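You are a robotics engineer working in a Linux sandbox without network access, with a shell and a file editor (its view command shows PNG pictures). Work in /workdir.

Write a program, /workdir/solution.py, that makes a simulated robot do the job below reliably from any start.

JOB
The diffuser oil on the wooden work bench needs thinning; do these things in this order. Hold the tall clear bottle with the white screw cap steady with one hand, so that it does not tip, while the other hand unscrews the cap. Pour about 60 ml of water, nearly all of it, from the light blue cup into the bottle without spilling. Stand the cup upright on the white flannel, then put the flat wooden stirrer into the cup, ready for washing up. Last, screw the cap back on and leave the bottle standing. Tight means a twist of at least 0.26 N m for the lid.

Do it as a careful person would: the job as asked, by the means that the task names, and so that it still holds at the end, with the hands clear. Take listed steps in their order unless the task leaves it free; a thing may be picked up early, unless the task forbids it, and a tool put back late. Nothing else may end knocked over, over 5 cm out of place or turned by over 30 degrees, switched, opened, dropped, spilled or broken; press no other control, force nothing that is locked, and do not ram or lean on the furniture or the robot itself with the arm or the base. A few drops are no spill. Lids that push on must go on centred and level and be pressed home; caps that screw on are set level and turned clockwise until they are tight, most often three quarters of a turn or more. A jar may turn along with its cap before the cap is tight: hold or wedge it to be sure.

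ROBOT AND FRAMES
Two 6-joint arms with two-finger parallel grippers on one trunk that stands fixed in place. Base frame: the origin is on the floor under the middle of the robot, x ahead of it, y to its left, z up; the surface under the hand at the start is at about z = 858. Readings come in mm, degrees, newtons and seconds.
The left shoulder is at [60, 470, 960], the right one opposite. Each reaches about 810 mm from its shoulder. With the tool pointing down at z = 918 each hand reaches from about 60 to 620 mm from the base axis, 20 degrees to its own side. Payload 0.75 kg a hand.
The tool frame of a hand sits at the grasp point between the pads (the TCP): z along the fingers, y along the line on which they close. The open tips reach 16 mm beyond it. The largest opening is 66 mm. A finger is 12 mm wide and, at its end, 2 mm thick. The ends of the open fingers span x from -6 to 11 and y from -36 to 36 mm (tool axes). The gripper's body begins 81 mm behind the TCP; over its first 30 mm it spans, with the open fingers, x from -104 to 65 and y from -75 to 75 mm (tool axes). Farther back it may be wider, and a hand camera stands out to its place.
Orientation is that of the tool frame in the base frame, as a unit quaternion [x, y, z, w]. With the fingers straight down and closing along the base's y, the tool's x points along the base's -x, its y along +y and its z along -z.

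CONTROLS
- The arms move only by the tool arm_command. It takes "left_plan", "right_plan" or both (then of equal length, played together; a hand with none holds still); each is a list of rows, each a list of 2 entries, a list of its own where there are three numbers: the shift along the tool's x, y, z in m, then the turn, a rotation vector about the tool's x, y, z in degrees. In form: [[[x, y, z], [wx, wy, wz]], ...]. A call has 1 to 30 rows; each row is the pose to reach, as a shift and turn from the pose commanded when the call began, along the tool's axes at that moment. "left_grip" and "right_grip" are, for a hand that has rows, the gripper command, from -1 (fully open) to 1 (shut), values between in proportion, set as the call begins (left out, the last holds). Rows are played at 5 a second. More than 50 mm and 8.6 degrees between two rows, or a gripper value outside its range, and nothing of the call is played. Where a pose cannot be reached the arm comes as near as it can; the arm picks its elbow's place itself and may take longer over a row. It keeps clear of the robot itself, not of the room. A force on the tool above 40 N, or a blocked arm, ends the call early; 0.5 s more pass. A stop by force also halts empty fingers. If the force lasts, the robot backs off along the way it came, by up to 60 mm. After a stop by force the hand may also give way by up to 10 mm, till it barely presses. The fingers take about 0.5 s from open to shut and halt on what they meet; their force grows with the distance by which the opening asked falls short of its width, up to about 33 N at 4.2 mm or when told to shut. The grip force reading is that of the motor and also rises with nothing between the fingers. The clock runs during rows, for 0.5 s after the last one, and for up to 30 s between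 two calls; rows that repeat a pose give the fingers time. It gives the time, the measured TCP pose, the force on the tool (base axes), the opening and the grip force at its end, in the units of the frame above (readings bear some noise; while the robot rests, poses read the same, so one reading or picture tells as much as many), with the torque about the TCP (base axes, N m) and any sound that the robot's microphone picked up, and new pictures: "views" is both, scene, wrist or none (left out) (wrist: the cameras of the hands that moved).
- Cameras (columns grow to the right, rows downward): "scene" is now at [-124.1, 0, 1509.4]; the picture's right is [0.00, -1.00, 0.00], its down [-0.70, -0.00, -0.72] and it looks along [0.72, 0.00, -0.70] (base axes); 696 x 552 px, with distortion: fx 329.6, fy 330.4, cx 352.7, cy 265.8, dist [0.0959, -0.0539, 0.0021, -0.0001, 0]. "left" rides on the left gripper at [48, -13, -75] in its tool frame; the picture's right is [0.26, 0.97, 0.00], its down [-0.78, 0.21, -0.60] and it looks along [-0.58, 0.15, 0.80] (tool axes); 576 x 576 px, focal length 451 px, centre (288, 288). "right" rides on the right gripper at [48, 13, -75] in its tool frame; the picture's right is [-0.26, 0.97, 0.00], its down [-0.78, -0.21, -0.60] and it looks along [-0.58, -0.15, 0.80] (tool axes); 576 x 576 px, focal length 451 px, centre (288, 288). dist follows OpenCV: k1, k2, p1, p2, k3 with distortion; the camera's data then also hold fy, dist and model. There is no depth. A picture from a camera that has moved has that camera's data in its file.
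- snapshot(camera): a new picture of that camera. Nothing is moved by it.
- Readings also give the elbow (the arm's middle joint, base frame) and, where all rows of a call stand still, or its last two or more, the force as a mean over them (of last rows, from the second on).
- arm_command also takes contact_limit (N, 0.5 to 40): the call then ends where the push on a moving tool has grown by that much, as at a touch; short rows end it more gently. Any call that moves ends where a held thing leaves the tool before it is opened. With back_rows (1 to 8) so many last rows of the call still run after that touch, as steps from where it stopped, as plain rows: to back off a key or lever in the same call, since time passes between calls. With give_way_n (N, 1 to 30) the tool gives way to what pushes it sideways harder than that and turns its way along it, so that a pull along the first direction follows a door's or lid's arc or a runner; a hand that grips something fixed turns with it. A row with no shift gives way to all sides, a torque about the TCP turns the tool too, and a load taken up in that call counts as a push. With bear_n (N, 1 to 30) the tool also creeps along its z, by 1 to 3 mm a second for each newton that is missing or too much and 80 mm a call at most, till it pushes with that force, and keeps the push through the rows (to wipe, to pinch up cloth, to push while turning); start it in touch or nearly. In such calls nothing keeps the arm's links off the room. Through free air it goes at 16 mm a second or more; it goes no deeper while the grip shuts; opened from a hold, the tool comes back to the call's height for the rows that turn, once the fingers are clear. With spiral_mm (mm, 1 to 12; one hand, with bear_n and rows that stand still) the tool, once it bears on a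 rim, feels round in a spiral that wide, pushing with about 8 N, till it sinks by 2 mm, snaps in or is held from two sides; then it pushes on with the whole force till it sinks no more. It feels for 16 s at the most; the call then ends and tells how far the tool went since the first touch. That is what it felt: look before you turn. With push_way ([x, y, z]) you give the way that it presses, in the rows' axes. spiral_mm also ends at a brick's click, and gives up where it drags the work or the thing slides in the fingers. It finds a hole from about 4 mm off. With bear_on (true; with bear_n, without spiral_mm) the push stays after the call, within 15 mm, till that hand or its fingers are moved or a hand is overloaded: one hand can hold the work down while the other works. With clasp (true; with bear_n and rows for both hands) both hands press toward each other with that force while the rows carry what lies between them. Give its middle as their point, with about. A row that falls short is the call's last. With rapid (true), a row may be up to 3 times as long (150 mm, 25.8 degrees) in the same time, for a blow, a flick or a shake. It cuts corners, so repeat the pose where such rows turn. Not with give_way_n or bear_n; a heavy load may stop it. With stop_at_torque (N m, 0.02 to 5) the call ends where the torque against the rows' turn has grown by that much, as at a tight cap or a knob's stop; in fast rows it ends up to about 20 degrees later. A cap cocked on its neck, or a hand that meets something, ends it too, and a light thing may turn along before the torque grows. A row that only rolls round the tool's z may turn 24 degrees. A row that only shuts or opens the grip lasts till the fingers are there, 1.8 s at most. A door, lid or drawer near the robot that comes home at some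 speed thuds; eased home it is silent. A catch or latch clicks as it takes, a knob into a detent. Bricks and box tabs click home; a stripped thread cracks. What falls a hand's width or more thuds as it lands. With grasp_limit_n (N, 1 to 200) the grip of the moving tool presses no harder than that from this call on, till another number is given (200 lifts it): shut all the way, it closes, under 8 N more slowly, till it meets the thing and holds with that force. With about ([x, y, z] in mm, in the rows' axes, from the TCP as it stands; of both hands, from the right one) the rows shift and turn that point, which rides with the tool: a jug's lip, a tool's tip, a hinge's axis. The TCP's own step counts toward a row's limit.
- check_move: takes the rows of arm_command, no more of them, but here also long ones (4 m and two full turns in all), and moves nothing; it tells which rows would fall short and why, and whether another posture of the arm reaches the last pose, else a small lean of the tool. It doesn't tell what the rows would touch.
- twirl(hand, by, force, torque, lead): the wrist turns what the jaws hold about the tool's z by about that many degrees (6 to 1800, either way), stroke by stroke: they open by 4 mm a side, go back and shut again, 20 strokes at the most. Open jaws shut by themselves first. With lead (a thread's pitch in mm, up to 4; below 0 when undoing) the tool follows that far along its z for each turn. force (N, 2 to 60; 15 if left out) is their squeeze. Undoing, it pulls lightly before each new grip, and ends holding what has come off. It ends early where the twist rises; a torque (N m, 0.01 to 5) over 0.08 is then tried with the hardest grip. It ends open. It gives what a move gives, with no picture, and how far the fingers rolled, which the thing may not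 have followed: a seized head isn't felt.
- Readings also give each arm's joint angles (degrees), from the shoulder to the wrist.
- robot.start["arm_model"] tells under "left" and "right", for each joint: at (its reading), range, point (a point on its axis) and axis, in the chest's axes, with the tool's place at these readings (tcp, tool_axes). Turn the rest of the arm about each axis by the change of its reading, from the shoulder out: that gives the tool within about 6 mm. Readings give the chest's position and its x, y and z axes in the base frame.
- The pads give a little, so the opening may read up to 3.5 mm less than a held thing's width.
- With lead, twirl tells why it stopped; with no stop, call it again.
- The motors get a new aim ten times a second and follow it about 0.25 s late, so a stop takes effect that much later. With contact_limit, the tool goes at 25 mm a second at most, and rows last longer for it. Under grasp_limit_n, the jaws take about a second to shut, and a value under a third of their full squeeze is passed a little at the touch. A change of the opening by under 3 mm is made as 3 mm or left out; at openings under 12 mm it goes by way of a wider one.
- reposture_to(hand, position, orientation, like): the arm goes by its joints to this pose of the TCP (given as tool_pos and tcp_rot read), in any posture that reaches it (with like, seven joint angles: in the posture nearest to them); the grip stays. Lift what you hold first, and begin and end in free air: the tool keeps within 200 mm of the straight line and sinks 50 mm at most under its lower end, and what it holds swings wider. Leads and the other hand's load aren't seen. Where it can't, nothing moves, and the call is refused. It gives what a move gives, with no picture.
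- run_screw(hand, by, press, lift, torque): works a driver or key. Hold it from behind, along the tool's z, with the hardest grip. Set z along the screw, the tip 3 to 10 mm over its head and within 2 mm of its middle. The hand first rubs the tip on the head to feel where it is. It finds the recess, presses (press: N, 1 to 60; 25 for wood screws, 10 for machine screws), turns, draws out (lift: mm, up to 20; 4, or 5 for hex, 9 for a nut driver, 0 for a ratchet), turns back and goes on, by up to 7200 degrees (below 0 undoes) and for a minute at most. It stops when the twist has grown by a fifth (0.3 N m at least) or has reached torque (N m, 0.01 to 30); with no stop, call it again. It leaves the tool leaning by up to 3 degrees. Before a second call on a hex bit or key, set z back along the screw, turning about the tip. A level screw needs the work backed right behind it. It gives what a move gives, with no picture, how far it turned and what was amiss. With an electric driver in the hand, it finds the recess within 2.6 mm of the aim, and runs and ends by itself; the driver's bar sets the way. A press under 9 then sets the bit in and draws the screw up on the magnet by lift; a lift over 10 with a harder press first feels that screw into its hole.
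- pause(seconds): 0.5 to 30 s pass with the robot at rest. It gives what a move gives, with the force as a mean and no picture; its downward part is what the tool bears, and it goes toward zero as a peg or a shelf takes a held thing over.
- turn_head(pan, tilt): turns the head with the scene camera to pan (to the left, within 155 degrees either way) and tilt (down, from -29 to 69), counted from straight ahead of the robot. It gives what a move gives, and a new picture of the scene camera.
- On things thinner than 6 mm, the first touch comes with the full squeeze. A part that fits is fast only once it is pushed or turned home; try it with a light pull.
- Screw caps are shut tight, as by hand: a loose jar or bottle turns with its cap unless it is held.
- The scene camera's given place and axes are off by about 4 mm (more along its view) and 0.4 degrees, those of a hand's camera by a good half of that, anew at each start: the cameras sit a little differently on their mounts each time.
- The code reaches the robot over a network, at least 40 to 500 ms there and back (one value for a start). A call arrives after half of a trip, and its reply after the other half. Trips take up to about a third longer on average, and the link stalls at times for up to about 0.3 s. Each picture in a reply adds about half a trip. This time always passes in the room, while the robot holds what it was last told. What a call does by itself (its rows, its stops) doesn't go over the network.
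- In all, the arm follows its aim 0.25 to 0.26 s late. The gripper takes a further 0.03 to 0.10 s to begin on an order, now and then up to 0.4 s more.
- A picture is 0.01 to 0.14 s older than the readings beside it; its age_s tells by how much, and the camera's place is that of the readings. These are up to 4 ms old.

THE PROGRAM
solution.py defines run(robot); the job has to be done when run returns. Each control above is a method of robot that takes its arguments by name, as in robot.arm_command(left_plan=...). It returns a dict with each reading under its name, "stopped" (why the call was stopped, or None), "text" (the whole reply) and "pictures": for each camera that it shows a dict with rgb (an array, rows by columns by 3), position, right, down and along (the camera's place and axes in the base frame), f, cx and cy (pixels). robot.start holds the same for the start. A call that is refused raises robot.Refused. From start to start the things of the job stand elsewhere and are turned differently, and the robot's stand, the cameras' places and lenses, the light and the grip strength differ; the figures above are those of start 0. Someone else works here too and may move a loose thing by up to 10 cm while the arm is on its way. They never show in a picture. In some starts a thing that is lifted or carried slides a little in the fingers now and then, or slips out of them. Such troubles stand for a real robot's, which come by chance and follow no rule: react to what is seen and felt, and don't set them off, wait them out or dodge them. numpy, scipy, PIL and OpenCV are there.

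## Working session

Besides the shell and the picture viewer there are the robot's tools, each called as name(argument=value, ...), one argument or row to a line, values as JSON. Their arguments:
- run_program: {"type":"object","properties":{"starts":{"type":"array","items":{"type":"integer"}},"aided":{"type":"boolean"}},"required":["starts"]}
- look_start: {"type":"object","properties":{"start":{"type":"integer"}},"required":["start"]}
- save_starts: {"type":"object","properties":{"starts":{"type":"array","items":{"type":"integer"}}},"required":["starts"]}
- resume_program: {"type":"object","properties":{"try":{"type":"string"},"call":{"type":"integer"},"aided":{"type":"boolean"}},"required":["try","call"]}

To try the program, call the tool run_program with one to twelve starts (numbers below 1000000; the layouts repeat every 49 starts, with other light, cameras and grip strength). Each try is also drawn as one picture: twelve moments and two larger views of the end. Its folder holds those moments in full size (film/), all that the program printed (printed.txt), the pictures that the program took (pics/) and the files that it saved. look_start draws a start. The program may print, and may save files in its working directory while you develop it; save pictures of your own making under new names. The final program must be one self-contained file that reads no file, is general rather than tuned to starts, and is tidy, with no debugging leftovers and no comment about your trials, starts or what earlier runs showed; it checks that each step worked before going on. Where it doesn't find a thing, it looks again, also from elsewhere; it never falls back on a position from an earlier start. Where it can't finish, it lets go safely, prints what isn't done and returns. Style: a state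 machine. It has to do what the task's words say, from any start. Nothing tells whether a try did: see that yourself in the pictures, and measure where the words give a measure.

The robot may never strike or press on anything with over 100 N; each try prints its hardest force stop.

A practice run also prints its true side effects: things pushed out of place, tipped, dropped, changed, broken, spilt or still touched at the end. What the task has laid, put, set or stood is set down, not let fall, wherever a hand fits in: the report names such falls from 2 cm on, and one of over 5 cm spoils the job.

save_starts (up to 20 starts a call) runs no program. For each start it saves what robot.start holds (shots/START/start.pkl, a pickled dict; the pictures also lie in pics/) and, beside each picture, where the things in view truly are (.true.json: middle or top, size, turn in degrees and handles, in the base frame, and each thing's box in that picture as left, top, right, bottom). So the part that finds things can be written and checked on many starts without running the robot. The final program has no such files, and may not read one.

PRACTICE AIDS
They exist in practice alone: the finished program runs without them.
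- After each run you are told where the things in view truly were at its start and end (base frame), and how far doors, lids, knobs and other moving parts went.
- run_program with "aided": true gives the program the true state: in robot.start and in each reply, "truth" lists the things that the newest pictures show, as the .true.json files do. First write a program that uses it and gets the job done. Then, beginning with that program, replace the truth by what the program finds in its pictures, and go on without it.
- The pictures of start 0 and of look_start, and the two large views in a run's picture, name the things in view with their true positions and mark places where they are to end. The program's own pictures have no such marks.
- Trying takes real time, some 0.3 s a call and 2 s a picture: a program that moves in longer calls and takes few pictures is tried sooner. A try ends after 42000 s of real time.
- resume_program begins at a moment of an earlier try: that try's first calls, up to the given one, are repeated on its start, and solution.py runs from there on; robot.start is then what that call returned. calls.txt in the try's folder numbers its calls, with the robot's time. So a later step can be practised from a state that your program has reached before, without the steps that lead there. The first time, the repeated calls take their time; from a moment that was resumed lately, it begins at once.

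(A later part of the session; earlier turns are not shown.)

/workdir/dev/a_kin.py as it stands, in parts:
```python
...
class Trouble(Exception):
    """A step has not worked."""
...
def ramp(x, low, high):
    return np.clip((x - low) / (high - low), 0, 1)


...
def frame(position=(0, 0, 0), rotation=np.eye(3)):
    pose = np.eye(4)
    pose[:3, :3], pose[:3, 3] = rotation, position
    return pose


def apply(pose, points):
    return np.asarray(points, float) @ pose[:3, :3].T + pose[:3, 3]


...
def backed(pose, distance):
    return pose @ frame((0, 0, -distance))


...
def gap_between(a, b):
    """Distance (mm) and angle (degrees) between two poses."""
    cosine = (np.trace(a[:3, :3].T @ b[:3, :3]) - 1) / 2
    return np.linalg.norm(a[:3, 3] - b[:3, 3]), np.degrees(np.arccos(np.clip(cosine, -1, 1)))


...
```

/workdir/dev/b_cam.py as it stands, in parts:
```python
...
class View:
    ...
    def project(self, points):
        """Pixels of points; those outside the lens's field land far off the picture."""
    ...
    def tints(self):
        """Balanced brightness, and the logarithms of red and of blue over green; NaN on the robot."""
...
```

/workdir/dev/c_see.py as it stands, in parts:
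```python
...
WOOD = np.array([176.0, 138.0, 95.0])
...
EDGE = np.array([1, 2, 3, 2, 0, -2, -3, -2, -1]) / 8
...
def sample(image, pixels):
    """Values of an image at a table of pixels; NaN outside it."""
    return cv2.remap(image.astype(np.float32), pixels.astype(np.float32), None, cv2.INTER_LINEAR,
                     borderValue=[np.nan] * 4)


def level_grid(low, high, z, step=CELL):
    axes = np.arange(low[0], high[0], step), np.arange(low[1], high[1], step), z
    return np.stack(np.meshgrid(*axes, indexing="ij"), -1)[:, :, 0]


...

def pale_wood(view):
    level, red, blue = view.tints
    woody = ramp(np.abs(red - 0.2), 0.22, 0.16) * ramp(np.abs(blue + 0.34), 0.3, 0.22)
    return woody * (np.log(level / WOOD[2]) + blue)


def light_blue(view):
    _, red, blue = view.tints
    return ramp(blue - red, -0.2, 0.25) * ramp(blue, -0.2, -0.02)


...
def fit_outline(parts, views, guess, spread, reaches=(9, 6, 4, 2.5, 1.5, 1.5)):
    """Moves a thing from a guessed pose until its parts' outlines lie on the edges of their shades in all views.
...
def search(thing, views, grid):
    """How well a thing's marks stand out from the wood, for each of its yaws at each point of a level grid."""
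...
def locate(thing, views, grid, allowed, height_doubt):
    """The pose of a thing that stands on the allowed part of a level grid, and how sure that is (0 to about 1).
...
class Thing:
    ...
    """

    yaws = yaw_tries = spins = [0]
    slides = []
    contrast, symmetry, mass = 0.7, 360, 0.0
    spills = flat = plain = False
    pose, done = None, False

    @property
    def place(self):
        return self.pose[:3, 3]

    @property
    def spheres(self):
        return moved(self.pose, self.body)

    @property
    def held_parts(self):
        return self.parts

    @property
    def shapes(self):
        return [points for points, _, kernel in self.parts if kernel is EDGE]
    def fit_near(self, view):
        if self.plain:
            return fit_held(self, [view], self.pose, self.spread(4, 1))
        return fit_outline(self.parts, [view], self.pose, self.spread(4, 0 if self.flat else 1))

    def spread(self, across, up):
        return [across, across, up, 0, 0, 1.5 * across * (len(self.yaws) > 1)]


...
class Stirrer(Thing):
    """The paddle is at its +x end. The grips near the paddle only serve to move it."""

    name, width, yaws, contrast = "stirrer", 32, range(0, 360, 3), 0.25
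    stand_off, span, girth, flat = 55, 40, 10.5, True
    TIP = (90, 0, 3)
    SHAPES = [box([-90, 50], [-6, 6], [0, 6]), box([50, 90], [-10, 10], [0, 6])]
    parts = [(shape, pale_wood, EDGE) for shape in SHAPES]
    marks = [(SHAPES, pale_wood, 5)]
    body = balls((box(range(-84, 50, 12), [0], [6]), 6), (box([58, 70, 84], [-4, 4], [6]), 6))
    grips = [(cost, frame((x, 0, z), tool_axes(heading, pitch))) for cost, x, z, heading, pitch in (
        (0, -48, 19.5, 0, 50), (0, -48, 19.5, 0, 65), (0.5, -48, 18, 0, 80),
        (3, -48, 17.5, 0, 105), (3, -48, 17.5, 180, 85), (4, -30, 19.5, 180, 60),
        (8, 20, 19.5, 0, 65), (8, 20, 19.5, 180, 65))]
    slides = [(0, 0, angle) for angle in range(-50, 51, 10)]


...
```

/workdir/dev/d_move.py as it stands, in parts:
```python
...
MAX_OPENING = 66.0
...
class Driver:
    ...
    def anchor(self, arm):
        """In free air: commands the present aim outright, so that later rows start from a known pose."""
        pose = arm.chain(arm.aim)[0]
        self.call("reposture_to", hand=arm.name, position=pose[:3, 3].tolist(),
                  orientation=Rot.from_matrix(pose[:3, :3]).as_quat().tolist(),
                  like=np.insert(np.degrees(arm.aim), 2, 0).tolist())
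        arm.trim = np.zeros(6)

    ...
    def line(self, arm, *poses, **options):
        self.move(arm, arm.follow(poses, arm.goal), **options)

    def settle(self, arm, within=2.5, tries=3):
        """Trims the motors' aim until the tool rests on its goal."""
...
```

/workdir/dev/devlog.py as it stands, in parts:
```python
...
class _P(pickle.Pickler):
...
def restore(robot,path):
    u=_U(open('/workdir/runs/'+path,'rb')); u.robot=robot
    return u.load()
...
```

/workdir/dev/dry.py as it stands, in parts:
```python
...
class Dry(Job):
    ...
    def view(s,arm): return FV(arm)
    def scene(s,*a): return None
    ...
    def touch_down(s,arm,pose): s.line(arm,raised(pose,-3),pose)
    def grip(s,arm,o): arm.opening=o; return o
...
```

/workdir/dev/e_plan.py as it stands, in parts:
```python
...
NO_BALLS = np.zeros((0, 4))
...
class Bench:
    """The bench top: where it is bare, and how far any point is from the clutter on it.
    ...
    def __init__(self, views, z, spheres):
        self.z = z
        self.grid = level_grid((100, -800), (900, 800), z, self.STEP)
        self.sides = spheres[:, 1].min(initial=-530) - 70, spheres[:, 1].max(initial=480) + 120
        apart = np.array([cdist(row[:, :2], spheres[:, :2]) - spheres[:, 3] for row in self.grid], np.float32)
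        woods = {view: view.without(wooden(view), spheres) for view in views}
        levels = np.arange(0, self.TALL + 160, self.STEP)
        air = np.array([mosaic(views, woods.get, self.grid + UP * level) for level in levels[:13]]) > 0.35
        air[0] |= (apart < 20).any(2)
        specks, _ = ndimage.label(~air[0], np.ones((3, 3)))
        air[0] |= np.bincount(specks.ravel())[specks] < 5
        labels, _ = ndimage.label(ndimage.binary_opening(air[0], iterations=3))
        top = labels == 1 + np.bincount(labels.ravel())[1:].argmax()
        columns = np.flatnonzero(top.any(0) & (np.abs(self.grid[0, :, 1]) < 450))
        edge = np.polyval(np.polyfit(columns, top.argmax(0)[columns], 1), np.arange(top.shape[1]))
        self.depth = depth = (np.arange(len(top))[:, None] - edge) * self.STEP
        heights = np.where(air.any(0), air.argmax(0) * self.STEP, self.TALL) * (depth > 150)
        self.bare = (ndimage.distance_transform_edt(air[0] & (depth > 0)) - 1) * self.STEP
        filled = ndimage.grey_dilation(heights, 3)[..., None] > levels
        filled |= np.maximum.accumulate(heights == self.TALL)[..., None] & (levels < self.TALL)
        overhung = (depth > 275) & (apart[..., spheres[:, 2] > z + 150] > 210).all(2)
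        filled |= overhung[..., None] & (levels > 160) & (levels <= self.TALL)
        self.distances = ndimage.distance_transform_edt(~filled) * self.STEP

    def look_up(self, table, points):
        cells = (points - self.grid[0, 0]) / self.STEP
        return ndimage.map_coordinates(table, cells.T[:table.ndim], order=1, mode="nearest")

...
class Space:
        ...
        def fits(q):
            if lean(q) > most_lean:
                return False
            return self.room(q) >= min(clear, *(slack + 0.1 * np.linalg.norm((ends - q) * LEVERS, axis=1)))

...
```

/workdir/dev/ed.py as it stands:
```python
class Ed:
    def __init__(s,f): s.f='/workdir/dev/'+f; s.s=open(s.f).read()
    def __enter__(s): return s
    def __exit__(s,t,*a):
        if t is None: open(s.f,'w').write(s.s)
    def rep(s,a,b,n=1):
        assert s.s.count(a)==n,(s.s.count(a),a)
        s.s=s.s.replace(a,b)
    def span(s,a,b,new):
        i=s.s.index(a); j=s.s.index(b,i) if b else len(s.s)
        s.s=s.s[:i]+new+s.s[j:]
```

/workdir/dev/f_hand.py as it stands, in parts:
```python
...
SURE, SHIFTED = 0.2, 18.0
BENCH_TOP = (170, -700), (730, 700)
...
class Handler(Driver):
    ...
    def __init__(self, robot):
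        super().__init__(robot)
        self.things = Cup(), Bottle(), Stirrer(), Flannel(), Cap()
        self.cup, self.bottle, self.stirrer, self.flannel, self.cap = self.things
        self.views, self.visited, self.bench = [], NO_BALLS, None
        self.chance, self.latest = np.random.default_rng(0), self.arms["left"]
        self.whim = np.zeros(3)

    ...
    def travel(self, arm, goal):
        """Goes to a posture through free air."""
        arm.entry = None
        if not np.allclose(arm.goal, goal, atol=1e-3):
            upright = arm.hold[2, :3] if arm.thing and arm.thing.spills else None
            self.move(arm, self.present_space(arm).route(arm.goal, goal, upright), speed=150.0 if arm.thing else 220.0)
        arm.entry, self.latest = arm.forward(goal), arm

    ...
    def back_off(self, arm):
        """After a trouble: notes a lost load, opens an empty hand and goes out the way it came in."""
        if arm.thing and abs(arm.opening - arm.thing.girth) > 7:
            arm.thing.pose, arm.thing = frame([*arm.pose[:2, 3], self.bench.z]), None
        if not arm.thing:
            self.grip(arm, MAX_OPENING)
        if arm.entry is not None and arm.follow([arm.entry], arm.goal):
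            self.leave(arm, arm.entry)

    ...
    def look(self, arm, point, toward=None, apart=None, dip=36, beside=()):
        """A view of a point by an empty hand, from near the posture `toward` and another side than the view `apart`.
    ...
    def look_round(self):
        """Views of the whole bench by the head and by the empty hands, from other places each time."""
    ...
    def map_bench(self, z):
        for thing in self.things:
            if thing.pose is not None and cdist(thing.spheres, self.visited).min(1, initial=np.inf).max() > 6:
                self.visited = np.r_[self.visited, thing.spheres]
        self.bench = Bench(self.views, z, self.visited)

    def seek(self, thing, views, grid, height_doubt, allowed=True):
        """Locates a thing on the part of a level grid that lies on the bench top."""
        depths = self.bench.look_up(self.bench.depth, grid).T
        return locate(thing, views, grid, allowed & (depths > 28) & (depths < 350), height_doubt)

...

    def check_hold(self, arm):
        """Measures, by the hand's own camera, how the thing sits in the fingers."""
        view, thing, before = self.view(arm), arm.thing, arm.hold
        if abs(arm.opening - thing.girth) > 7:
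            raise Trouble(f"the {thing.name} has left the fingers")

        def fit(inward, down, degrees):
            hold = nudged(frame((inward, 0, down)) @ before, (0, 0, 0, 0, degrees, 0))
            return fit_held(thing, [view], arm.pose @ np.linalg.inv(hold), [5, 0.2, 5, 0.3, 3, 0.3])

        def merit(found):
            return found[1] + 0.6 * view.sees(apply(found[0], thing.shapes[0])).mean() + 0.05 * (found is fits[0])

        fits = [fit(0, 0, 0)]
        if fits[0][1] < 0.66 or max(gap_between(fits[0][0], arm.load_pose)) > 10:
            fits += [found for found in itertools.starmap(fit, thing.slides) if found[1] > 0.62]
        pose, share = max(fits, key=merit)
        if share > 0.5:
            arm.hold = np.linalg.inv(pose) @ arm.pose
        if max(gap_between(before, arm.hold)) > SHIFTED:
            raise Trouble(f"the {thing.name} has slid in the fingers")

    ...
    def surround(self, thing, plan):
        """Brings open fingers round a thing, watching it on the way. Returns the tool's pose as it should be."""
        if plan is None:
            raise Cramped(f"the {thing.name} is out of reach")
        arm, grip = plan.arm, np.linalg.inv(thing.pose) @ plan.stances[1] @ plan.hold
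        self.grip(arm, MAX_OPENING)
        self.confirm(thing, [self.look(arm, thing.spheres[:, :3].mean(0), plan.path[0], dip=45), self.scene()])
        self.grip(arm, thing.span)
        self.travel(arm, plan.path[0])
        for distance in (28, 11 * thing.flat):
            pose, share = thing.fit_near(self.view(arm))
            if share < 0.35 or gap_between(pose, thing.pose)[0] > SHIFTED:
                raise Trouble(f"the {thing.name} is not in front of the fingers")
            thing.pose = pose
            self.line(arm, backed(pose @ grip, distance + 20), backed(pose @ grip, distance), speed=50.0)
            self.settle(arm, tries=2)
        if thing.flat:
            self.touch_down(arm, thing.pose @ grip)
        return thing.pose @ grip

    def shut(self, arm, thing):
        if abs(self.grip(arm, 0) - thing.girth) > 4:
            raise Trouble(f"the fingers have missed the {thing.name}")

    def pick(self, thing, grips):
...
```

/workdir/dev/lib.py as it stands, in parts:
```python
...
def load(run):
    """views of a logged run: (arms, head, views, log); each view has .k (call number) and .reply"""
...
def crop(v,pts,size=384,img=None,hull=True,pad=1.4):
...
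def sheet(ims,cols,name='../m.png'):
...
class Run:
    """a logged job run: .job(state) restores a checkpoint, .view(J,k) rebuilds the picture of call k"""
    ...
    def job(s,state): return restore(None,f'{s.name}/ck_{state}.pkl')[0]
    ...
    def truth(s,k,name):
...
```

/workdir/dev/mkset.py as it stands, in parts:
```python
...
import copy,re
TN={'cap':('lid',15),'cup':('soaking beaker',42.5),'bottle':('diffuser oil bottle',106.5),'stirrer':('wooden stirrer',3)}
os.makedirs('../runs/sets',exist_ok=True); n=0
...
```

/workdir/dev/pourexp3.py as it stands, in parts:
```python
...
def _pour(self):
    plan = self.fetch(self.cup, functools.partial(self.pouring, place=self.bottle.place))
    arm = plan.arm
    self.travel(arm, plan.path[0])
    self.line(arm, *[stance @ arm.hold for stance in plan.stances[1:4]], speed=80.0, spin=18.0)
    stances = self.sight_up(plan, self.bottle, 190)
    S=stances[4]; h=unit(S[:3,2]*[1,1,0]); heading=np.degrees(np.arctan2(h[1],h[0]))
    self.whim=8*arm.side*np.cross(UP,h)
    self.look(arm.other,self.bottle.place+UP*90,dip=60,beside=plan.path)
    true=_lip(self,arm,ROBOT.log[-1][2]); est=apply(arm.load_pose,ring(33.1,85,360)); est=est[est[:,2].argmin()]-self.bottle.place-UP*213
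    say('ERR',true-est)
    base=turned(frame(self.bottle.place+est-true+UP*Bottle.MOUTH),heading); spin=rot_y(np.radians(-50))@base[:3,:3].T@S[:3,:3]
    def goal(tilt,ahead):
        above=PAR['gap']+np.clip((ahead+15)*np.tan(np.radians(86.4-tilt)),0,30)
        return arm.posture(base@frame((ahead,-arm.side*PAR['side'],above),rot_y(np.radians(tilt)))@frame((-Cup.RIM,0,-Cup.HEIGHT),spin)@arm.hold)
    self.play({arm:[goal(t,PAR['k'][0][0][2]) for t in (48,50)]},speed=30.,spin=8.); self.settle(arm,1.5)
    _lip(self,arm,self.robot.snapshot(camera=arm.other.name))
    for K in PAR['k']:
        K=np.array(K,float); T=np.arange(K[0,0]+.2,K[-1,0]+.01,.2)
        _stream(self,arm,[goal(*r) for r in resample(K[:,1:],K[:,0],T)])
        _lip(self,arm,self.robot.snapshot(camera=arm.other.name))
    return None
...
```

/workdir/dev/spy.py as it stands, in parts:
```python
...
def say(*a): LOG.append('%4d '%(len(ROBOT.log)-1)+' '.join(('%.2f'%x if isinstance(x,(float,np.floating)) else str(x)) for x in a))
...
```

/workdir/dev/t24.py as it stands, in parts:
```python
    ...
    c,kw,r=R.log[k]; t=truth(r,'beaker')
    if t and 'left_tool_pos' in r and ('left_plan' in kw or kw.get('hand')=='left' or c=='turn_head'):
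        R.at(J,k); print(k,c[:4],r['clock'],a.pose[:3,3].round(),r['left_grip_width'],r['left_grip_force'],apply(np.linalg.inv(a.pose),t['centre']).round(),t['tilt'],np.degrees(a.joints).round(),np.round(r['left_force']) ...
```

View /workdir/m.png

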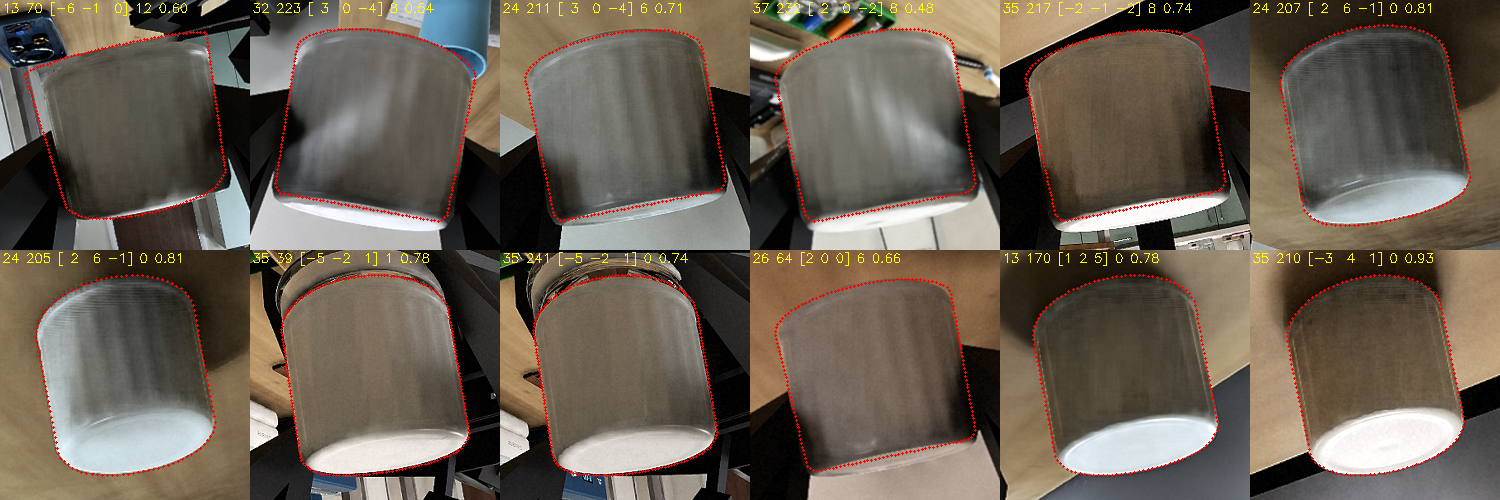

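```bash
cd /workdir/dev; mkdir -p ../bak8; cp [a-z]_*.py ../bak8/; python - <<'E'
from ed import Ed
with Ed('e_plan.py') as e:
    e.rep('''        self.depth = depth = (np.arange(len(top))[:, None] - edge) * self.STEP
''','''        depth = (np.arange(len(top))[:, None] - edge) * self.STEP
        hull = cv2.fillConvexPoly(np.zeros(top.shape, np.uint8), cv2.convexHull(np.argwhere(top.T).astype(np.int32)), 1)
        self.inland = ndimage.binary_erosion(hull, iterations=4) * (depth > 28) * (depth < 350) * 1.0
''')
with Ed('f_hand.py') as e:
    e.span('    def seek(self','    def check_hold','''    def seek(self, thing, views, anywhere):
        """Locates a thing on the bench top, away from its edges: anywhere, or round where it was last."""
        if anywhere:
            grid, near = level_grid(*BENCH_TOP, self.bench.z), True
        else:
            grid = level_grid(thing.place - 220, thing.place + 220, thing.place[2])
            near = np.linalg.norm(grid - thing.place, axis=2) < 125
        inland = self.bench.look_up(self.bench.inland, grid).T > 0.5
        return locate(thing, views, grid, near & inland, 4 if anywhere else 1.5)

    def find(self, things, views, anywhere=True):
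        """Locates things. Returns those that are found."""
        found = []
        for thing in things:
            pose, sureness = self.seek(thing, views, anywhere or thing is self.doubted)
            if sureness > SURE:
                thing.pose = pose
                found.append(thing)
        return found

    def find_again(self):
        """Locates anew whatever lies on the bench and is still needed. Only the `doubted` thing may be far off."""
        lying = [thing for thing in self.things if thing.pose is not None and not thing.done]
        self.find(lying, self.look_round(), anywhere=False)
        self.map_bench(self.bench.z)

    def confirm(self, thing, views):
        """Makes sure that a thing is about where it was, and refines its pose."""
        pose, sureness = self.seek(thing, views, anywhere=False)
        distance, angle = gap_between(pose, thing.pose)
        stayed = sureness > SURE and max(distance, angle * thing.flat) < SHIFTED
        self.doubted = thing
        if stayed or sureness > 2 * SURE:
            thing.pose, self.doubted = pose, None
        if not stayed:
            raise Trouble(f"the {thing.name} is not where it was expected")

''')
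    e.rep("self.views, self.visited, self.bench = [], NO_BALLS, None","self.views, self.visited, self.bench, self.doubted = [], NO_BALLS, None, None")
    e.rep('''            arm.thing.pose, arm.thing = frame([*arm.pose[:2, 3], self.bench.z]), None
''','''            self.doubted, arm.thing = arm.thing, None
            self.doubted.pose = frame([*arm.pose[:2, 3], self.bench.z])
''')
    e.span('        arm, grip = plan.arm, np.linalg.inv(thing.pose)','    def shut','''        arm, grip = plan.arm, np.linalg.inv(thing.datum) @ plan.stances[1] @ plan.hold
        self.grip(arm, MAX_OPENING)
        self.confirm(thing, [self.look(arm, thing.spheres[:, :3].mean(0), plan.path[0], dip=45), self.scene()])
        self.grip(arm, thing.span)
        self.travel(arm, plan.path[0])
        for distance in (28, 11 * thing.flat):
            pose, share = thing.fit_near(self.view(arm))
            if share < 0.35 or gap_between(pose, thing.pose)[0] > SHIFTED:
                self.doubted = thing
                raise Trouble(f"the {thing.name} is not in front of the fingers")
            thing.pose = pose
            tool = thing.datum @ grip
            self.line(arm, backed(tool, distance + 20), backed(tool, distance), speed=50.0)
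            self.settle(arm, tries=2)
        if thing.flat:
            self.touch_down(arm, tool)
        return tool

''')
    e.rep('''        if abs(self.grip(arm, 0) - thing.girth) > 4:
''','''        if abs(self.grip(arm, 0) - thing.girth) > 4:
            self.doubted = thing
''')
with Ed('c_see.py') as e:
    e.rep('''    @property
    def spheres(self):''','''    @property
    def datum(self):
        """The frame that a planned grip goes along with; a round thing's turn does not matter."""
        return self.pose if self.flat else frame(self.place)

    @property
    def spheres(self):''')
E
grep -n "\.depth" [a-z]_*.py dry.py; cat dry.py | head -80; grep -n "def seek\|seek(" *.py | head
```

```text
from lib import *
import lib, traceback
G=vars(lib)
class FV:
    def __init__(s,arm): s.pose=arm.pose@arm.eye()
class Dry(Job):
    def call(s,*a,**k): s.n+=1; return {'stopped':None}
    def send(s,aims,**k):
        s.n+=1; s.t+=0.5+0.2*max(map(len,aims.values()))
        for a,r in aims.items(): a.aim=r[-1]; a.read=a.goal-a.zero
        return {'stopped':None}
    def view(s,arm): return FV(arm)
    def scene(s,*a): return None
    def anchor(s,arm): pass
    def touch_down(s,arm,pose): s.line(arm,raised(pose,-3),pose)
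    def grip(s,arm,o): arm.opening=o; return o
    def shut(s,arm,t):
        arm.opening=t.girth
        if not s.holder: s.ev.append(arm.name[0]+':'+t.name[:3])
    def seek(s,t,*a): return frame(np.r_[s.rng.normal(size=2)*1.2,0])@t.pose,0.7
    def shift_cap(s,arm,h): Job.shift_cap(s,arm,h); return True
    def hook_cap(s,arm,m): m[2,2,3]+=7; Job.hook_cap(s,arm,m); return True
    def inspect_cup(s): s.look(s.arms['right'],s.cup.place+UP*50,dip=55); s.park(); return True
    def stride(s,arm,axis,lead=0.):
        s.swing(arm,axis,-STRIDE,lead); s.turn+=STRIDE*(arm.opening<40); return float(s.turn>260)
    def map_bench(s,z):
        s.visited=np.concatenate([s.visited]+[t.spheres for t in s.things if t.pose is not None]); sp=s.visited
        s.bench.sides=sp[:,1].min(initial=-530)-70,sp[:,1].max(initial=480)+120
    def check_hold(s,arm):
        if s.rough and s.rng.uniform()<0.1:
            v=s.rng.uniform(-1,1,6)*[5,0,5,0,12,0]; arm.hold=nudged(arm.hold,v); s.ev.append('slide')
    def mover(s,names):
        T=[t for t in s.things if t.pose is not None and t.name in names]; t=T[s.rng.integers(len(T))]
        for _ in range(50):
            d=s.rng.uniform(-100,100,2)
            if np.hypot(*d)>100: continue
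            p=turned(frame([*d,0])@t.pose,s.rng.uniform(-20,20)); sp=moved(p,t.body)
            if t is s.flannel: sp[:,3]=25
            o=np.concatenate([x.spheres for x in s.things if x.pose is not None and x is not t])
            if (s.bench.look_up(s.bench.bare,sp[:,:3])-sp[:,3]).min()>8 and (cdist(sp[:,:2],o[:,:2])-sp[:,3:]-o[:,3]).min()>25 and abs(p[1,3])<max(470,abs(t.place[1])) and p[0,3]<max(560,t.place[0]):
                t.pose=p; s.ev.append('mv-'+t.name[:3]); s.map_bench(0); return
G['fit_outline']=lambda parts,views,guess,*a: (guess,0.9)
G['fit_held']=lambda t,views,guess,*a: (guess,0.9)
def world_job(n,seed):
    J=restore(None,f'worlds/ck_{n}.pkl')[0]; J.__class__=Dry; J.n=J.t=J.turn=0; J.ev=[]; J.rng=np.random.default_rng([n,seed]); J.rough=seed>0
    class r: start=pickle.load(open('/workdir/shots/0/start.pkl','rb'))
    for k,v in vars(Job(r)).items(): J.__dict__.setdefault(k,v)
    for a in J.arms.values(): a.goal=READY.copy(); a.read=a.goal-a.zero; a.aim=a.read; a.opening=66; a.entry=None
    return J
MOVES={'unscrew':['bottle'],'pour':['cup','bottle'],'stand_cup':['flannel'],'dip_stirrer':['stirrer'],'set_cap_on':['cap','bottle']}
def dry(n,seed,stop=None):
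    J=world_job(n,seed); state='unscrew'; t0=time.time(); fails=J.troubles; seen=set()
    while state and state!=stop:
        if state not in seen and J.rough and state in MOVES and J.rng.uniform()<0.5: J.mover(MOVES[state])
        seen.add(state); J.step=state if state in STEPS else J.step
        try: state=getattr(J,state)()
        except Trouble as t:
            e='[%s: %s %s]'%(state,str(t)[:24],'<'.join(f.name for f in traceback.extract_tb(t.__traceback__)[-1:1:-1]))
            J.ev.append(e if e not in J.ev else '[*]')
            fails[J.step]+=1; state='recover'; J.cramped=isinstance(t,Cramped)
            if fails[J.step]>=TRIES or stop==sum(fails.values()): break
    J.ev.append('d%d'%gap_between(J.bottle.pose,J.home)[0] if J.home is not None and J.bottle.pose is not None else '')
    J.line_='%s %2d/%d %3.0fs sim%3.0f %s'%('FAIL' if state else 'trbl' if fails else 'ok  ',n,seed,time.time()-t0,J.t,' '.join(J.ev))
    return J
WORLDS=sorted(int(f.split('_')[-1][:-4]) for f in glob.glob('/workdir/runs/worlds/ck_*.pkl'))
if __name__=='__main__':
    for seed in eval(sys.argv[1]):
        for n in (eval(sys.argv[2]) if len(sys.argv)>2 else WORLDS): print(dry(n,seed).line_,flush=True)
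dry.py:20:    def seek(s,t,*a): return frame(np.r_[s.rng.normal(size=2)*1.2,0])@t.pose,0.7
f_hand.py:107:    def seek(self, thing, views, anywhere):
f_hand.py:121:            pose, sureness = self.seek(thing, views, anywhere or thing is self.doubted)
f_hand.py:135:        pose, sureness = self.seek(thing, views, anywhere=False)
t13.py:14:            p,s=J.seek(t,views,(t.place-220,t.place+220),t.place[2],1.5)
t19.py:12:t=J.stirrer; print(J.seek(t,V,(t.place-220,t.place+220),t.place[2],1.5)[1])
```

```bash
cd /workdir/dev; sed -i 's/def seek(s,t,\*a):/def seek(s,t,*a,**k):/' dry.py; cat > t29.py <<'E'
from lib import *
from multiprocessing import Pool
runs={}
for r in sorted(os.listdir('../runs')):
    if os.path.exists(f'../runs/{r}/ck_unscrew.pkl'): runs[int(r.split('start')[1])%49]=r
def f(r):
    try: J=restore(None,f'{r}/ck_unscrew.pkl')[0]
    except Exception as e: return None
    B=Bench(J.views,J.bench.z,NO_BALLS); d=ndimage.distance_transform_edt(B.inland)*8
    im=np.dstack([B.inland*120,(B.bare>0)*160,B.inland*0]).astype(np.uint8)
    for t in J.things[:4]:
        c=((t.place-B.grid[0,0])/8).astype(int); cv2.circle(im,(int(c[1]),int(c[0])),2,(255,255,255),-1)
    im=im[::-1,::-1].copy(); cv2.putText(im,r[9:],(2,10),0,.4,(255,255,0))
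    return r,[int(B.look_up(d,t.place[None])[0]) for t in J.things[:4]],im
with Pool(2) as p: A=[a for a in p.map(f,list(runs.values()),1) if a]
print(np.min([a[1] for a in A],0),len(A)); sheet([a[2] for a in A],7)
E
time python t29.py
```

```text
/workdir/dev/c_see.py:23: RuntimeWarning: invalid value encountered in scalar divide
  return np.nansum(values, 0) / (np.isfinite(values).sum(0) + 0.06 * len(views))
/workdir/dev/c_see.py:23: RuntimeWarning: invalid value encountered in scalar divide
  return np.nansum(values, 0) / (np.isfinite(values).sum(0) + 0.06 * len(views))
multiprocessing.pool.RemoteTraceback: 
"""
ValueError: The truth value of an array with more than one element is ambiguous. Use a.any() or a.all()

The above exception was the direct cause of the following exception:

Traceback (most recent call last):
  File "/workdir/dev/t29.py", line 9, in f
    B=Bench(J.views,J.bench.z,NO_BALLS); d=ndimage.distance_transform_edt(B.inland)*8
  File "/workdir/dev/e_plan.py", line 65, in __init__
    air[0] |= (apart < 20).any(2)
    ~~~^^^
ValueError: setting an array element with a sequence.
"""

The above exception was the direct cause of the following exception:

Traceback (most recent call last):
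  File "/workdir/dev/t29.py", line 15, in <module>
    with Pool(2) as p: A=[a for a in p.map(f,list(runs.values()),1) if a]
                                     ~~~~~^^^^^^^^^^^^^^^^^^^^^^^^^
ValueError: setting an array element with a sequence.

real	0m15.652s
user	0m26.862s
sys	0m1.990s
```

View /workdir/m.png

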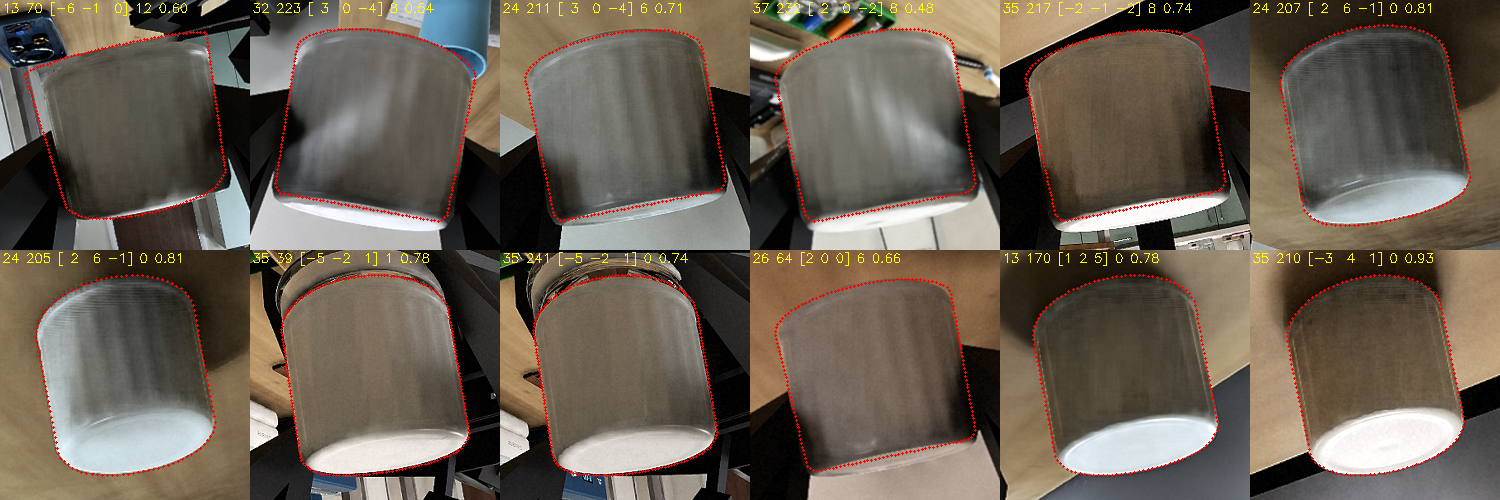

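```bash
cd /workdir/dev; sed -i 's/^    B=Bench/    if not J.views: return None\n    B=Bench/' t29.py; time python t29.py
```

```text
[ 75  72  15 111] 34
real	0m14.108s
user	0m25.706s
sys	0m1.709s
```

View /workdir/m.png

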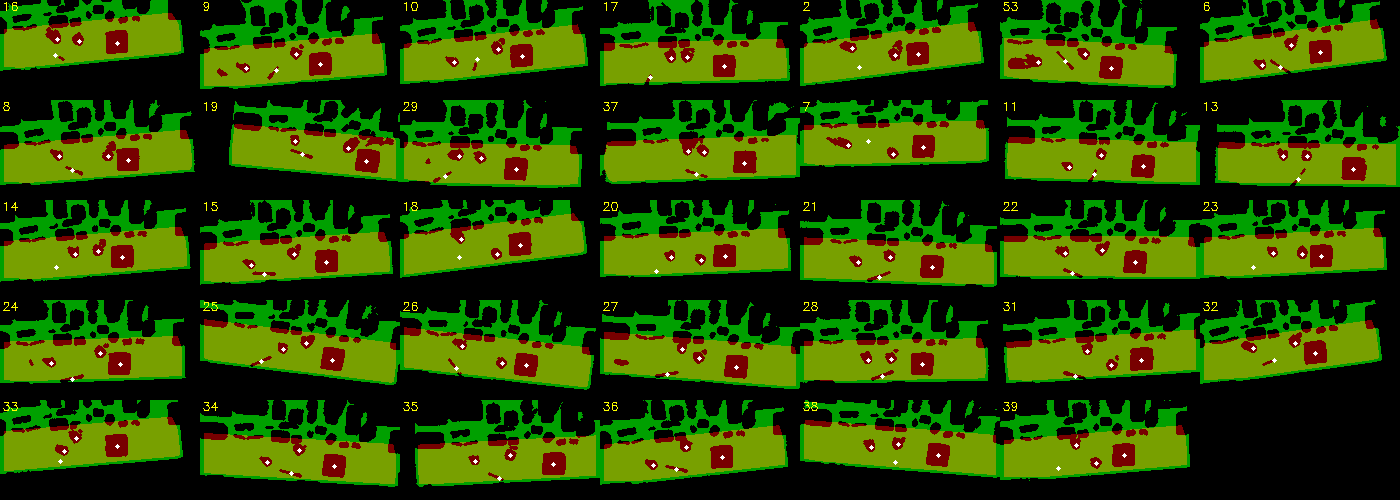

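```bash
cd /workdir/dev; cat > t30.py <<'E'
from lib import *
R=Run('038_start33'); J=R.job('pour'); J.doubted=None; J.map_bench(J.bench.z); B=J.bench
d=ndimage.distance_transform_edt(B.inland)*8-ndimage.distance_transform_edt(1-B.inland)*8
ims=[]
for ks in ([158,160,162,164,165],[186,188,190,193,195,197,199,200]):
    V=[R.view(J,k) for k in ks]
    for anyw in (0,1):
        p,s=J.seek(J.stirrer,V,anyw); print(p[:3,3],s,B.look_up(d,p[None,:3,3]),B.look_up(B.bare,p[None,:3,3]))
        ims.append(crop(V[-2],apply(p,np.concatenate(J.stirrer.SHAPES)),300,pad=3))
sheet(ims,4)
E
python t30.py
```

```text
[353.3 411.6 858.6] 0.5950566542773491 [2.7] [21.3]
[330.7 674.4 858.6] 0.5905087358059232 [-4.3] [18.7]
[359.9 351.7 858.2] 0.4516489641449094 [-0.2] [19.9]
[362.3 320.2 858.1] 0.4534662312760143 [4.6] [22.3]
```

View /workdir/m.png

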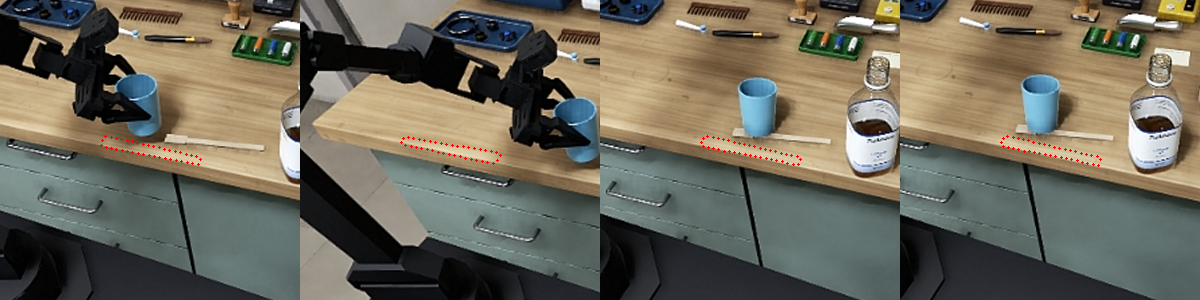

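```bash
cd /workdir/dev; cat > t31.py <<'E'
from lib import *
import lib
from multiprocessing import Pool
runs={}
for r in sorted(os.listdir('../runs')):
    if os.path.exists(f'../runs/{r}/ck_unscrew.pkl'): runs[int(r.split('start')[1])]=r
def f(r):
    try: J=restore(None,f'{r}/ck_unscrew.pkl')[0]
    except Exception as e: return None
    if not J.views: return None
    t=J.stirrer; out=[]
    xs=np.arange(-80,85,4.)
    for v in J.views:
        mid=apply(t.pose,np.c_[xs,0*xs,0*xs+6]); a=apply(t.pose,np.c_[xs,0*xs+20,0*xs]); b=apply(t.pose,np.c_[xs,0*xs-20,0*xs])
        im=np.dstack([np.log(v.tints[0]),*v.tints[1:]])
        m,a,b=(sample(im,v.project(p)[None])[0] for p in (mid,a,b)); d=m-(a+b)/2
        if np.isfinite(d[:,0]).mean()>0.7: out.append((v.on_hand,*np.nanmedian(d,0)))
    out=np.array(out)
    return r,[(100*np.median(out[out[:,0]==h,1:],0)).round().astype(int) if (out[:,0]==h).any() else None for h in (0,1)]
with Pool(2) as p: A=[a for a in p.map(f,list(runs.values()),1) if a]
print(' | '.join('%s %s%s'%(a[0][9:],*a[1]) for a in A))
R=Run('038_start33'); J=R.job('pour'); J.doubted=None; J.map_bench(J.bench.z); V=[R.view(J,k) for k in [158,160,162,164,165]]; v=V[-2]
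for pose in (J.stirrer.pose,J.seek(J.stirrer,V,0)[0],J.seek(J.stirrer,V,1)[0]):
    xs=np.arange(-80,85,4.);mid=apply(pose,np.c_[xs,0*xs,0*xs+6]); a=apply(pose,np.c_[xs,0*xs+16,0*xs]); b=apply(pose,np.c_[xs,0*xs-16,0*xs])
    im=np.dstack([np.log(v.tints[0]),*v.tints[1:]]); m,a,b=(sample(im,v.project(p)[None])[0] for p in (mid,a,b)); print(100*np.nanmedian(m-a,0),100*np.nanmedian(m-b,0),fit_outline(J.stirrer.parts,V,pose,J.stirrer.spread(8,1.5),np.minimum([9, 6, 4, 2.5, 1.5, 1.5],5.3))[1])
E
python t31.py
```

```text
16 [22 -7 15][23 -8 15] | 9 [22 -8 14][21 -8 13] | 10 [25 -8 15][24 -8 13] | 17 [22 -8 15][22 -7 10] | 2 [24 -8 14][32 -8 12] | 4 [ 26 -10  16][31 -9 14] | 6 [24 -9 17][24 -9 15] | 8 [22 -8 15][26 -8 15] | 19 [18 -6 15][17 -7 16] | 29 [ 32 -10  14][28 -9 13] | 37 [17 -6 13][16 -6 14] | 7 [24 -9 14][25 -8 14] | 11 [19 -8 15][19 -8 14] | 13 [25 -9 16][24 -9 15] | 14 [21 -8 14][27 -8 12] | 15 [21 -8 18][ 27 -10  16] | 18 [25 -8 14][27 -9 14] | 102 [22 -8 15][29 -9 13] | 151 [ 28 -10  16][ 31 -10  14] | 200 [20 -8 14][28 -9 13] | 249 [ 26 -10  16][30 -9 13] | 298 [ 27 -10  16][30 -8 13] | 347 [22 -8 16][29 -9 13] | 53 [20 -8 15][24 -9 14] | 20 [24 -8 15][28 -8 11] | 21 [20 -7 13][24 -8 13] | 22 [ 26 -10  15][ 31 -10  14] | 23 [20 -8 14][30 -9 12] | 24 [15 -6 13][19 -7 14] | 25 [20 -7 15][23 -9 16] | 26 [24 -9 16][25 -8 12] | 27 [21 -8 15][21 -7 12] | 28 [18 -7 14]None | 31 [24 -9 16]None | 32 [27 -9 15][28 -9 15] | 33 [24 -8 15][29 -9 14] | 34 [24 -9 16][23 -9 15] | 35 [26 -9 15][23 -8 14] | 36 [22 -8 15][22 -9 16] | 38 [22 -8 14][23 -9 14] | 39 [23 -8 15][29 -8 11]
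[23.2 -7.6 14.1] [25.2 -7.6 13.9] 0.4837186031929722
[38.8 -8.4  6.8] [19.2 -4.1  5. ] 0.7044347530950315
[14.3 -4.6  6.4] [32.3 -7.4  8.7] 0.6962758884873501
```

```bash
cd /workdir/dev; cat > mkset2.py <<'E'
from lib import *
from lib import _P
os.makedirs('../runs/sets2',exist_ok=True); n=0; seen=set()
for r in sorted(os.listdir('../runs'))[::-1]:
    if r<'020' or not os.path.exists(f'../runs/{r}/log.pkl') or not os.path.exists(f'../runs/{r}/ck_unscrew.pkl'): continue
    try: R=Run(r); J=R.job('unscrew'); F=pickle.load(open(f'../runs/{r}/fits.pkl','rb'))
    except Exception as e: continue
    if not J.views: continue
    J.map_bench(J.bench.z); sets=[]; s=int(r.split('start')[1]); t0=R.truth(24,'wooden stirrer')
    if not t0: continue
    if s not in seen: sets+=[('scene',J.views[:2]),('survey',J.views)]
    for l in open(f'../runs/{r}/say.txt'):
        w=l.split()
        if w[1:3]==['locate','stirrer'] and int(w[0])>30:
            k=int(w[0]); t=R.truth(k,'wooden stirrer')
            if np.linalg.norm(np.subtract(t['centre'],t0['centre']))>3: continue
            if R.log[k-1][0]=='turn_head':
                j=max(i for i in range(k) if R.log[i][0]=='reposture_to'); sets.append(('round',[R.view(J,i) for i in range(j,k+1) if R.log[i][0] in('snapshot','turn_head')]))
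            elif s not in seen or r>'032': sets.append(('confirm',[R.view(J,i) for i in (k-1,k)]))
    seen.add(s)
    if not sets: continue
    J.views=[]; J.bench.distances=None
    for _,V in sets:
        for v in V: v.__dict__.pop('tints',0); v.__dict__.pop('black',0)
    with open(f'../runs/sets2/{r}.pkl','wb') as f: _P(f).dump((J,sets[:6]))
    n+=len(sets[:6])
print(n)
E
python mkset2.py; cat > t32.py <<'E'
from lib import *
from multiprocessing import Pool
def mk(a,b,c=0):
    def shade(view):
        level, red, blue = view.tints
        woody = ramp(np.abs(red - 0.2), 0.22, 0.16) * ramp(np.abs(blue + 0.34), 0.3, 0.22)
        return woody * (a*np.log(level / WOOD[1]) + b*(blue+.373)+c*(red-.243))
    return shade
def use(marks,part):
    Stirrer.marks=[(Stirrer.SHAPES,m,5) for m in marks]; Stirrer.parts=[(s,p,EDGE) for s in Stirrer.SHAPES for p in part]
def f(file):
    J,sets=restore(None,'sets2/'+file); t=J.stirrer; true=t.pose; t.pose=None; out=[]
    for kind,V in sets:
        grid=level_grid(true[:3,3]-220,true[:3,3]+220,true[2,3]) if kind=='confirm' else level_grid(*BENCH_TOP,J.bench.z)
        d=np.linalg.norm(grid-true[:3,3],axis=2); inl=J.bench.look_up(J.bench.inland,grid).T>.5
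        sc=search(t,V,grid); import lib; old=lib.search; lib.search=lambda *a: sc.copy()
        p,s=locate(t,V,grid,d<25,3); loc=apply(np.linalg.inv(true),grid); far=(abs(loc[...,1])>22)|(abs(loc[...,0])>170)
        q,u=locate(t,V,grid,inl&far,3); lib.search=old
        out.append((kind,file[:-4],s,u,*gap_between(p,true)))
        for v in V: v.__dict__.pop('tints',0)
    return out
for code in sys.argv[1:]:
    exec(code); print(code)
    with Pool(2) as p: A=sum(p.map(f,sorted(os.listdir('../runs/sets2')),1),[])
    for kind in ('scene','survey','confirm','round'):
        B=np.array([a[2:] for a in A if a[0]==kind])
        print('  %-8s'%kind,len(B),'true',np.percentile(B[:,0]*100,[0,10,50]),'false',np.percentile(B[:,1]*100,[50,90,100]),'ratio',np.percentile(B[:,1]/B[:,0]*100,[50,90,100]),'dist',np.percentile(B[:,2],[50,90,100]),'flips',(B[:,3]>90).sum())
E
time python t32.py "pass" "use([mk(0,2)],[mk(0,1.5)])"
```

```text
146
pass
  scene    41 true [75.2 89.9 92.6] false [56.1 76.1 80.4] ratio [61.8 80.2 88.3] dist [2.5 4.2 5.7] flips 0
  survey   41 true [62.5 69.3 75.1] false [32.6 45.  60.2] ratio [45.3 59.  81.2] dist [0.1 0.5 1.2] flips 0
  confirm  32 true [33.8 41.3 81.9] false [42.2 63.8 69.1] ratio [ 57.2  97.6 171. ] dist [ 3.7  7.3 14.5] flips 1
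  round    32 true [19.4 49.8 66.7] false [44.9 60.6 64.1] ratio [ 61.8 117.1 233.6] dist [ 1.8  3.8 12.4] flips 0
use([mk(0,2)],[mk(0,1.5)])
  scene    41 true [76.1 81.3 87.4] false [49.4 54.8 63.5] ratio [57.3 64.9 79.9] dist [2.  3.7 5.2] flips 0
  survey   41 true [58.1 65.2 74.4] false [29.8 36.2 40.8] ratio [40.7 52.6 55.6] dist [0.7 1.4 1.7] flips 0
  confirm  32 true [28.  46.4 79.5] false [26.1 44.9 52.8] ratio [ 34.3  64.6 128.7] dist [ 3.1  6.4 16.8] flips 0
  round    32 true [19.7 35.4 56.9] false [33.6 47.8 68.4] ratio [ 57.8 133.3 194.8] dist [ 2.   3.7 24.4] flips 1
real	6m19.857s
user	11m54.026s
sys	0m30.375s
```

```bash
cd /workdir/dev; sed -i "s/    for kind,V in sets:/    for kind,V in [s for s in sets[:3 if '038_start33' in file else 9] if s[0] in KINDS]:/; s/^def f(file):/KINDS=os.environ.get('K','scene,confirm,round').split(',')\ndef f(file):/; s/for kind in ('scene','survey','confirm','round'):/for kind in KINDS:/" t32.py; cat >> t32.py <<'E'
    print('  worst',[(a[0],a[1],round(a[2],2),round(a[3],2),round(a[4])) for a in [(*a[:2],*map(float,a[2:])) for a in sorted(A,key=lambda a:a[2]/a[3])[:5]]])
E
time python t32.py "use([mk(0,2)],[mk(1,1)])" "use([mk(-.15,2)],[mk(.3,1.3)])" "use([mk(0,1.5)],[mk(.15,1.3)])" "use([mk(-.3,2)],[mk(1,1)])"
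```

```text
use([mk(0,2)],[mk(1,1)])
  scene    41 true [72.6 90.9 93. ] false [51.1 57.2 61.1] ratio [56.2 60.9 65.2] dist [2.4 3.6 5.7] flips 0
  confirm  32 true [27.4 40.1 84.6] false [32.5 44.  55. ] ratio [ 42.3  71.  106.5] dist [ 3.4  5.9 14.8] flips 0
  round    29 true [46.2 54.6 64.4] false [29.1 41.1 64.2] ratio [ 45.4  70.  112.5] dist [ 1.7  3.4 24.3] flips 0
  worst [('round', '028_start17', 0.57, 0.64, 24), ('confirm', '028_start2', 0.27, 0.29, 2), ('round', '028_start17', 0.66, 0.61, 15), ('confirm', '031_start10', 0.39, 0.34, 5), ('confirm', '034_start21', 0.57, 0.5, 7)]
use([mk(-.15,2)],[mk(.3,1.3)])
  scene    41 true [70.2 83.7 89.2] false [47.9 53.2 57.6] ratio [54.2 62.2 63.8] dist [2.3 3.6 5.5] flips 0
  confirm  32 true [27.7 39.4 82.6] false [24.2 35.4 49.9] ratio [ 32.7  70.4 124.7] dist [ 3.3  6.  15.7] flips 0
  round    29 true [30.3 46.1 63.7] false [25.2 34.6 60.2] ratio [ 42.1  74.  125.5] dist [ 1.9  3.5 24.8] flips 0
  worst [('round', '028_start17', 0.48, 0.6, 25), ('confirm', '031_start7', 0.29, 0.36, 2), ('confirm', '031_start10', 0.28, 0.34, 6), ('round', '028_start9', 0.3, 0.3, 2), ('round', '028_start17', 0.61, 0.58, 24)]
use([mk(0,1.5)],[mk(.15,1.3)])
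  scene    41 true [72.4 75.9 83.2] false [45.2 49.9 55.4] ratio [54.6 61.2 73.8] dist [2.2 3.6 5.6] flips 0
  confirm  32 true [25.7 39.1 78.1] false [20.7 34.3 45.9] ratio [ 29.3  50.9 134. ] dist [ 3.3  6.1 15.6] flips 0
  round    29 true [35.5 44.7 60.6] false [26.2 37.  56.7] ratio [ 44.9  79.5 125.8] dist [ 1.8  3.6 24.6] flips 0
  worst [('confirm', '031_start10', 0.26, 0.34, 6), ('confirm', '031_start7', 0.29, 0.36, 2), ('round', '028_start17', 0.45, 0.57, 25), ('round', '028_start17', 0.49, 0.55, 12), ('confirm', '034_start21', 0.53, 0.46, 7)]
use([mk(-.3,2)],[mk(1,1)])
  scene    41 true [66.1 80.6 86. ] false [47.6 54.6 59.7] ratio [54.8 64.9 68.2] dist [2.2 3.6 5.7] flips 0
  confirm  32 true [25.  36.4 77.3] false [27.4 36.3 50.5] ratio [ 35.3  94.  117.1] dist [ 3.6  7.1 17.5] flips 1
  round    29 true [26.7 43.  56. ] false [26.2 32.7 54.3] ratio [46.9 72.4 99. ] dist [ 1.9 10.9 24.3] flips 1
  worst [('confirm', '028_start2', 0.25, 0.29, 2), ('confirm', '031_start7', 0.34, 0.36, 2), ('confirm', '034_start21', 0.49, 0.5, 7), ('round', '037_start31', 0.27, 0.26, 21), ('round', '028_start17', 0.56, 0.54, 17)]
real	7m5.966s
user	13m18.694s
sys	0m21.620s
```

```bash
cd /workdir/dev; python - <<'E'
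from ed import Ed
with Ed('c_see.py') as e:
    e.span('def pale_wood','def light_blue','''def woody(view):
    _, red, blue = view.tints
    return ramp(np.abs(red - 0.2), 0.22, 0.16) * ramp(np.abs(blue + 0.34), 0.3, 0.22)


def pale_wood(view):
    level, _, blue = view.tints
    return woody(view) * (np.log(level / WOOD[2]) + blue)


def grey_wood(view):
    """Unlike paleness, this tells the stirrer from the light stripes in the bench's grain."""
    return woody(view) * 2 * (view.tints[2] + 0.373)


''')
    e.rep("marks = [(SHAPES, pale_wood, 5)]","marks = [(SHAPES, grey_wood, 5)]")
E
cat > t33.py <<'E'
from lib import *
ims=[]
for r,kind in (('028_start2','confirm'),('031_start10','confirm'),('031_start7','confirm'),('034_start21','confirm')):
    J,sets=restore(None,f'sets2/{r}.pkl'); t=J.stirrer
    V=[V for k,V in sets if k==kind][0]
    p,s=J.seek(t,V,False); print(r,s,[round(fit_outline(t.parts,[v],p,t.spread(8,1.5),(4,2,1.5,1.5))[1],2) for v in V],fit_outline(t.parts,V,p,t.spread(8,1.5),(4,2,1.5,1.5))[1])
    pts=apply(p,np.concatenate(t.SHAPES))
    ims+=[crop(V[0],pts,250),crop(V[0],pts,250,img=np.clip(grey_wood(V[0])+.5,0,1)),crop(V[1],pts,250)]
sheet(ims,6)
E
python t33.py
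```

```text
028_start2 0.5202586447749605 [np.float64(0.36), np.float64(0.92)] 0.45375319034005135
031_start10 0.7522510385634182 [np.float64(0.52), np.float64(0.91)] 0.5742176268911604
031_start7 0.36168981835657643 [np.float64(0.17), np.float64(0.92)] 0.26416681327071845
034_start21 0.7561089958281831 [np.float64(0.67), np.float64(0.63)] 0.6505460012987786
```

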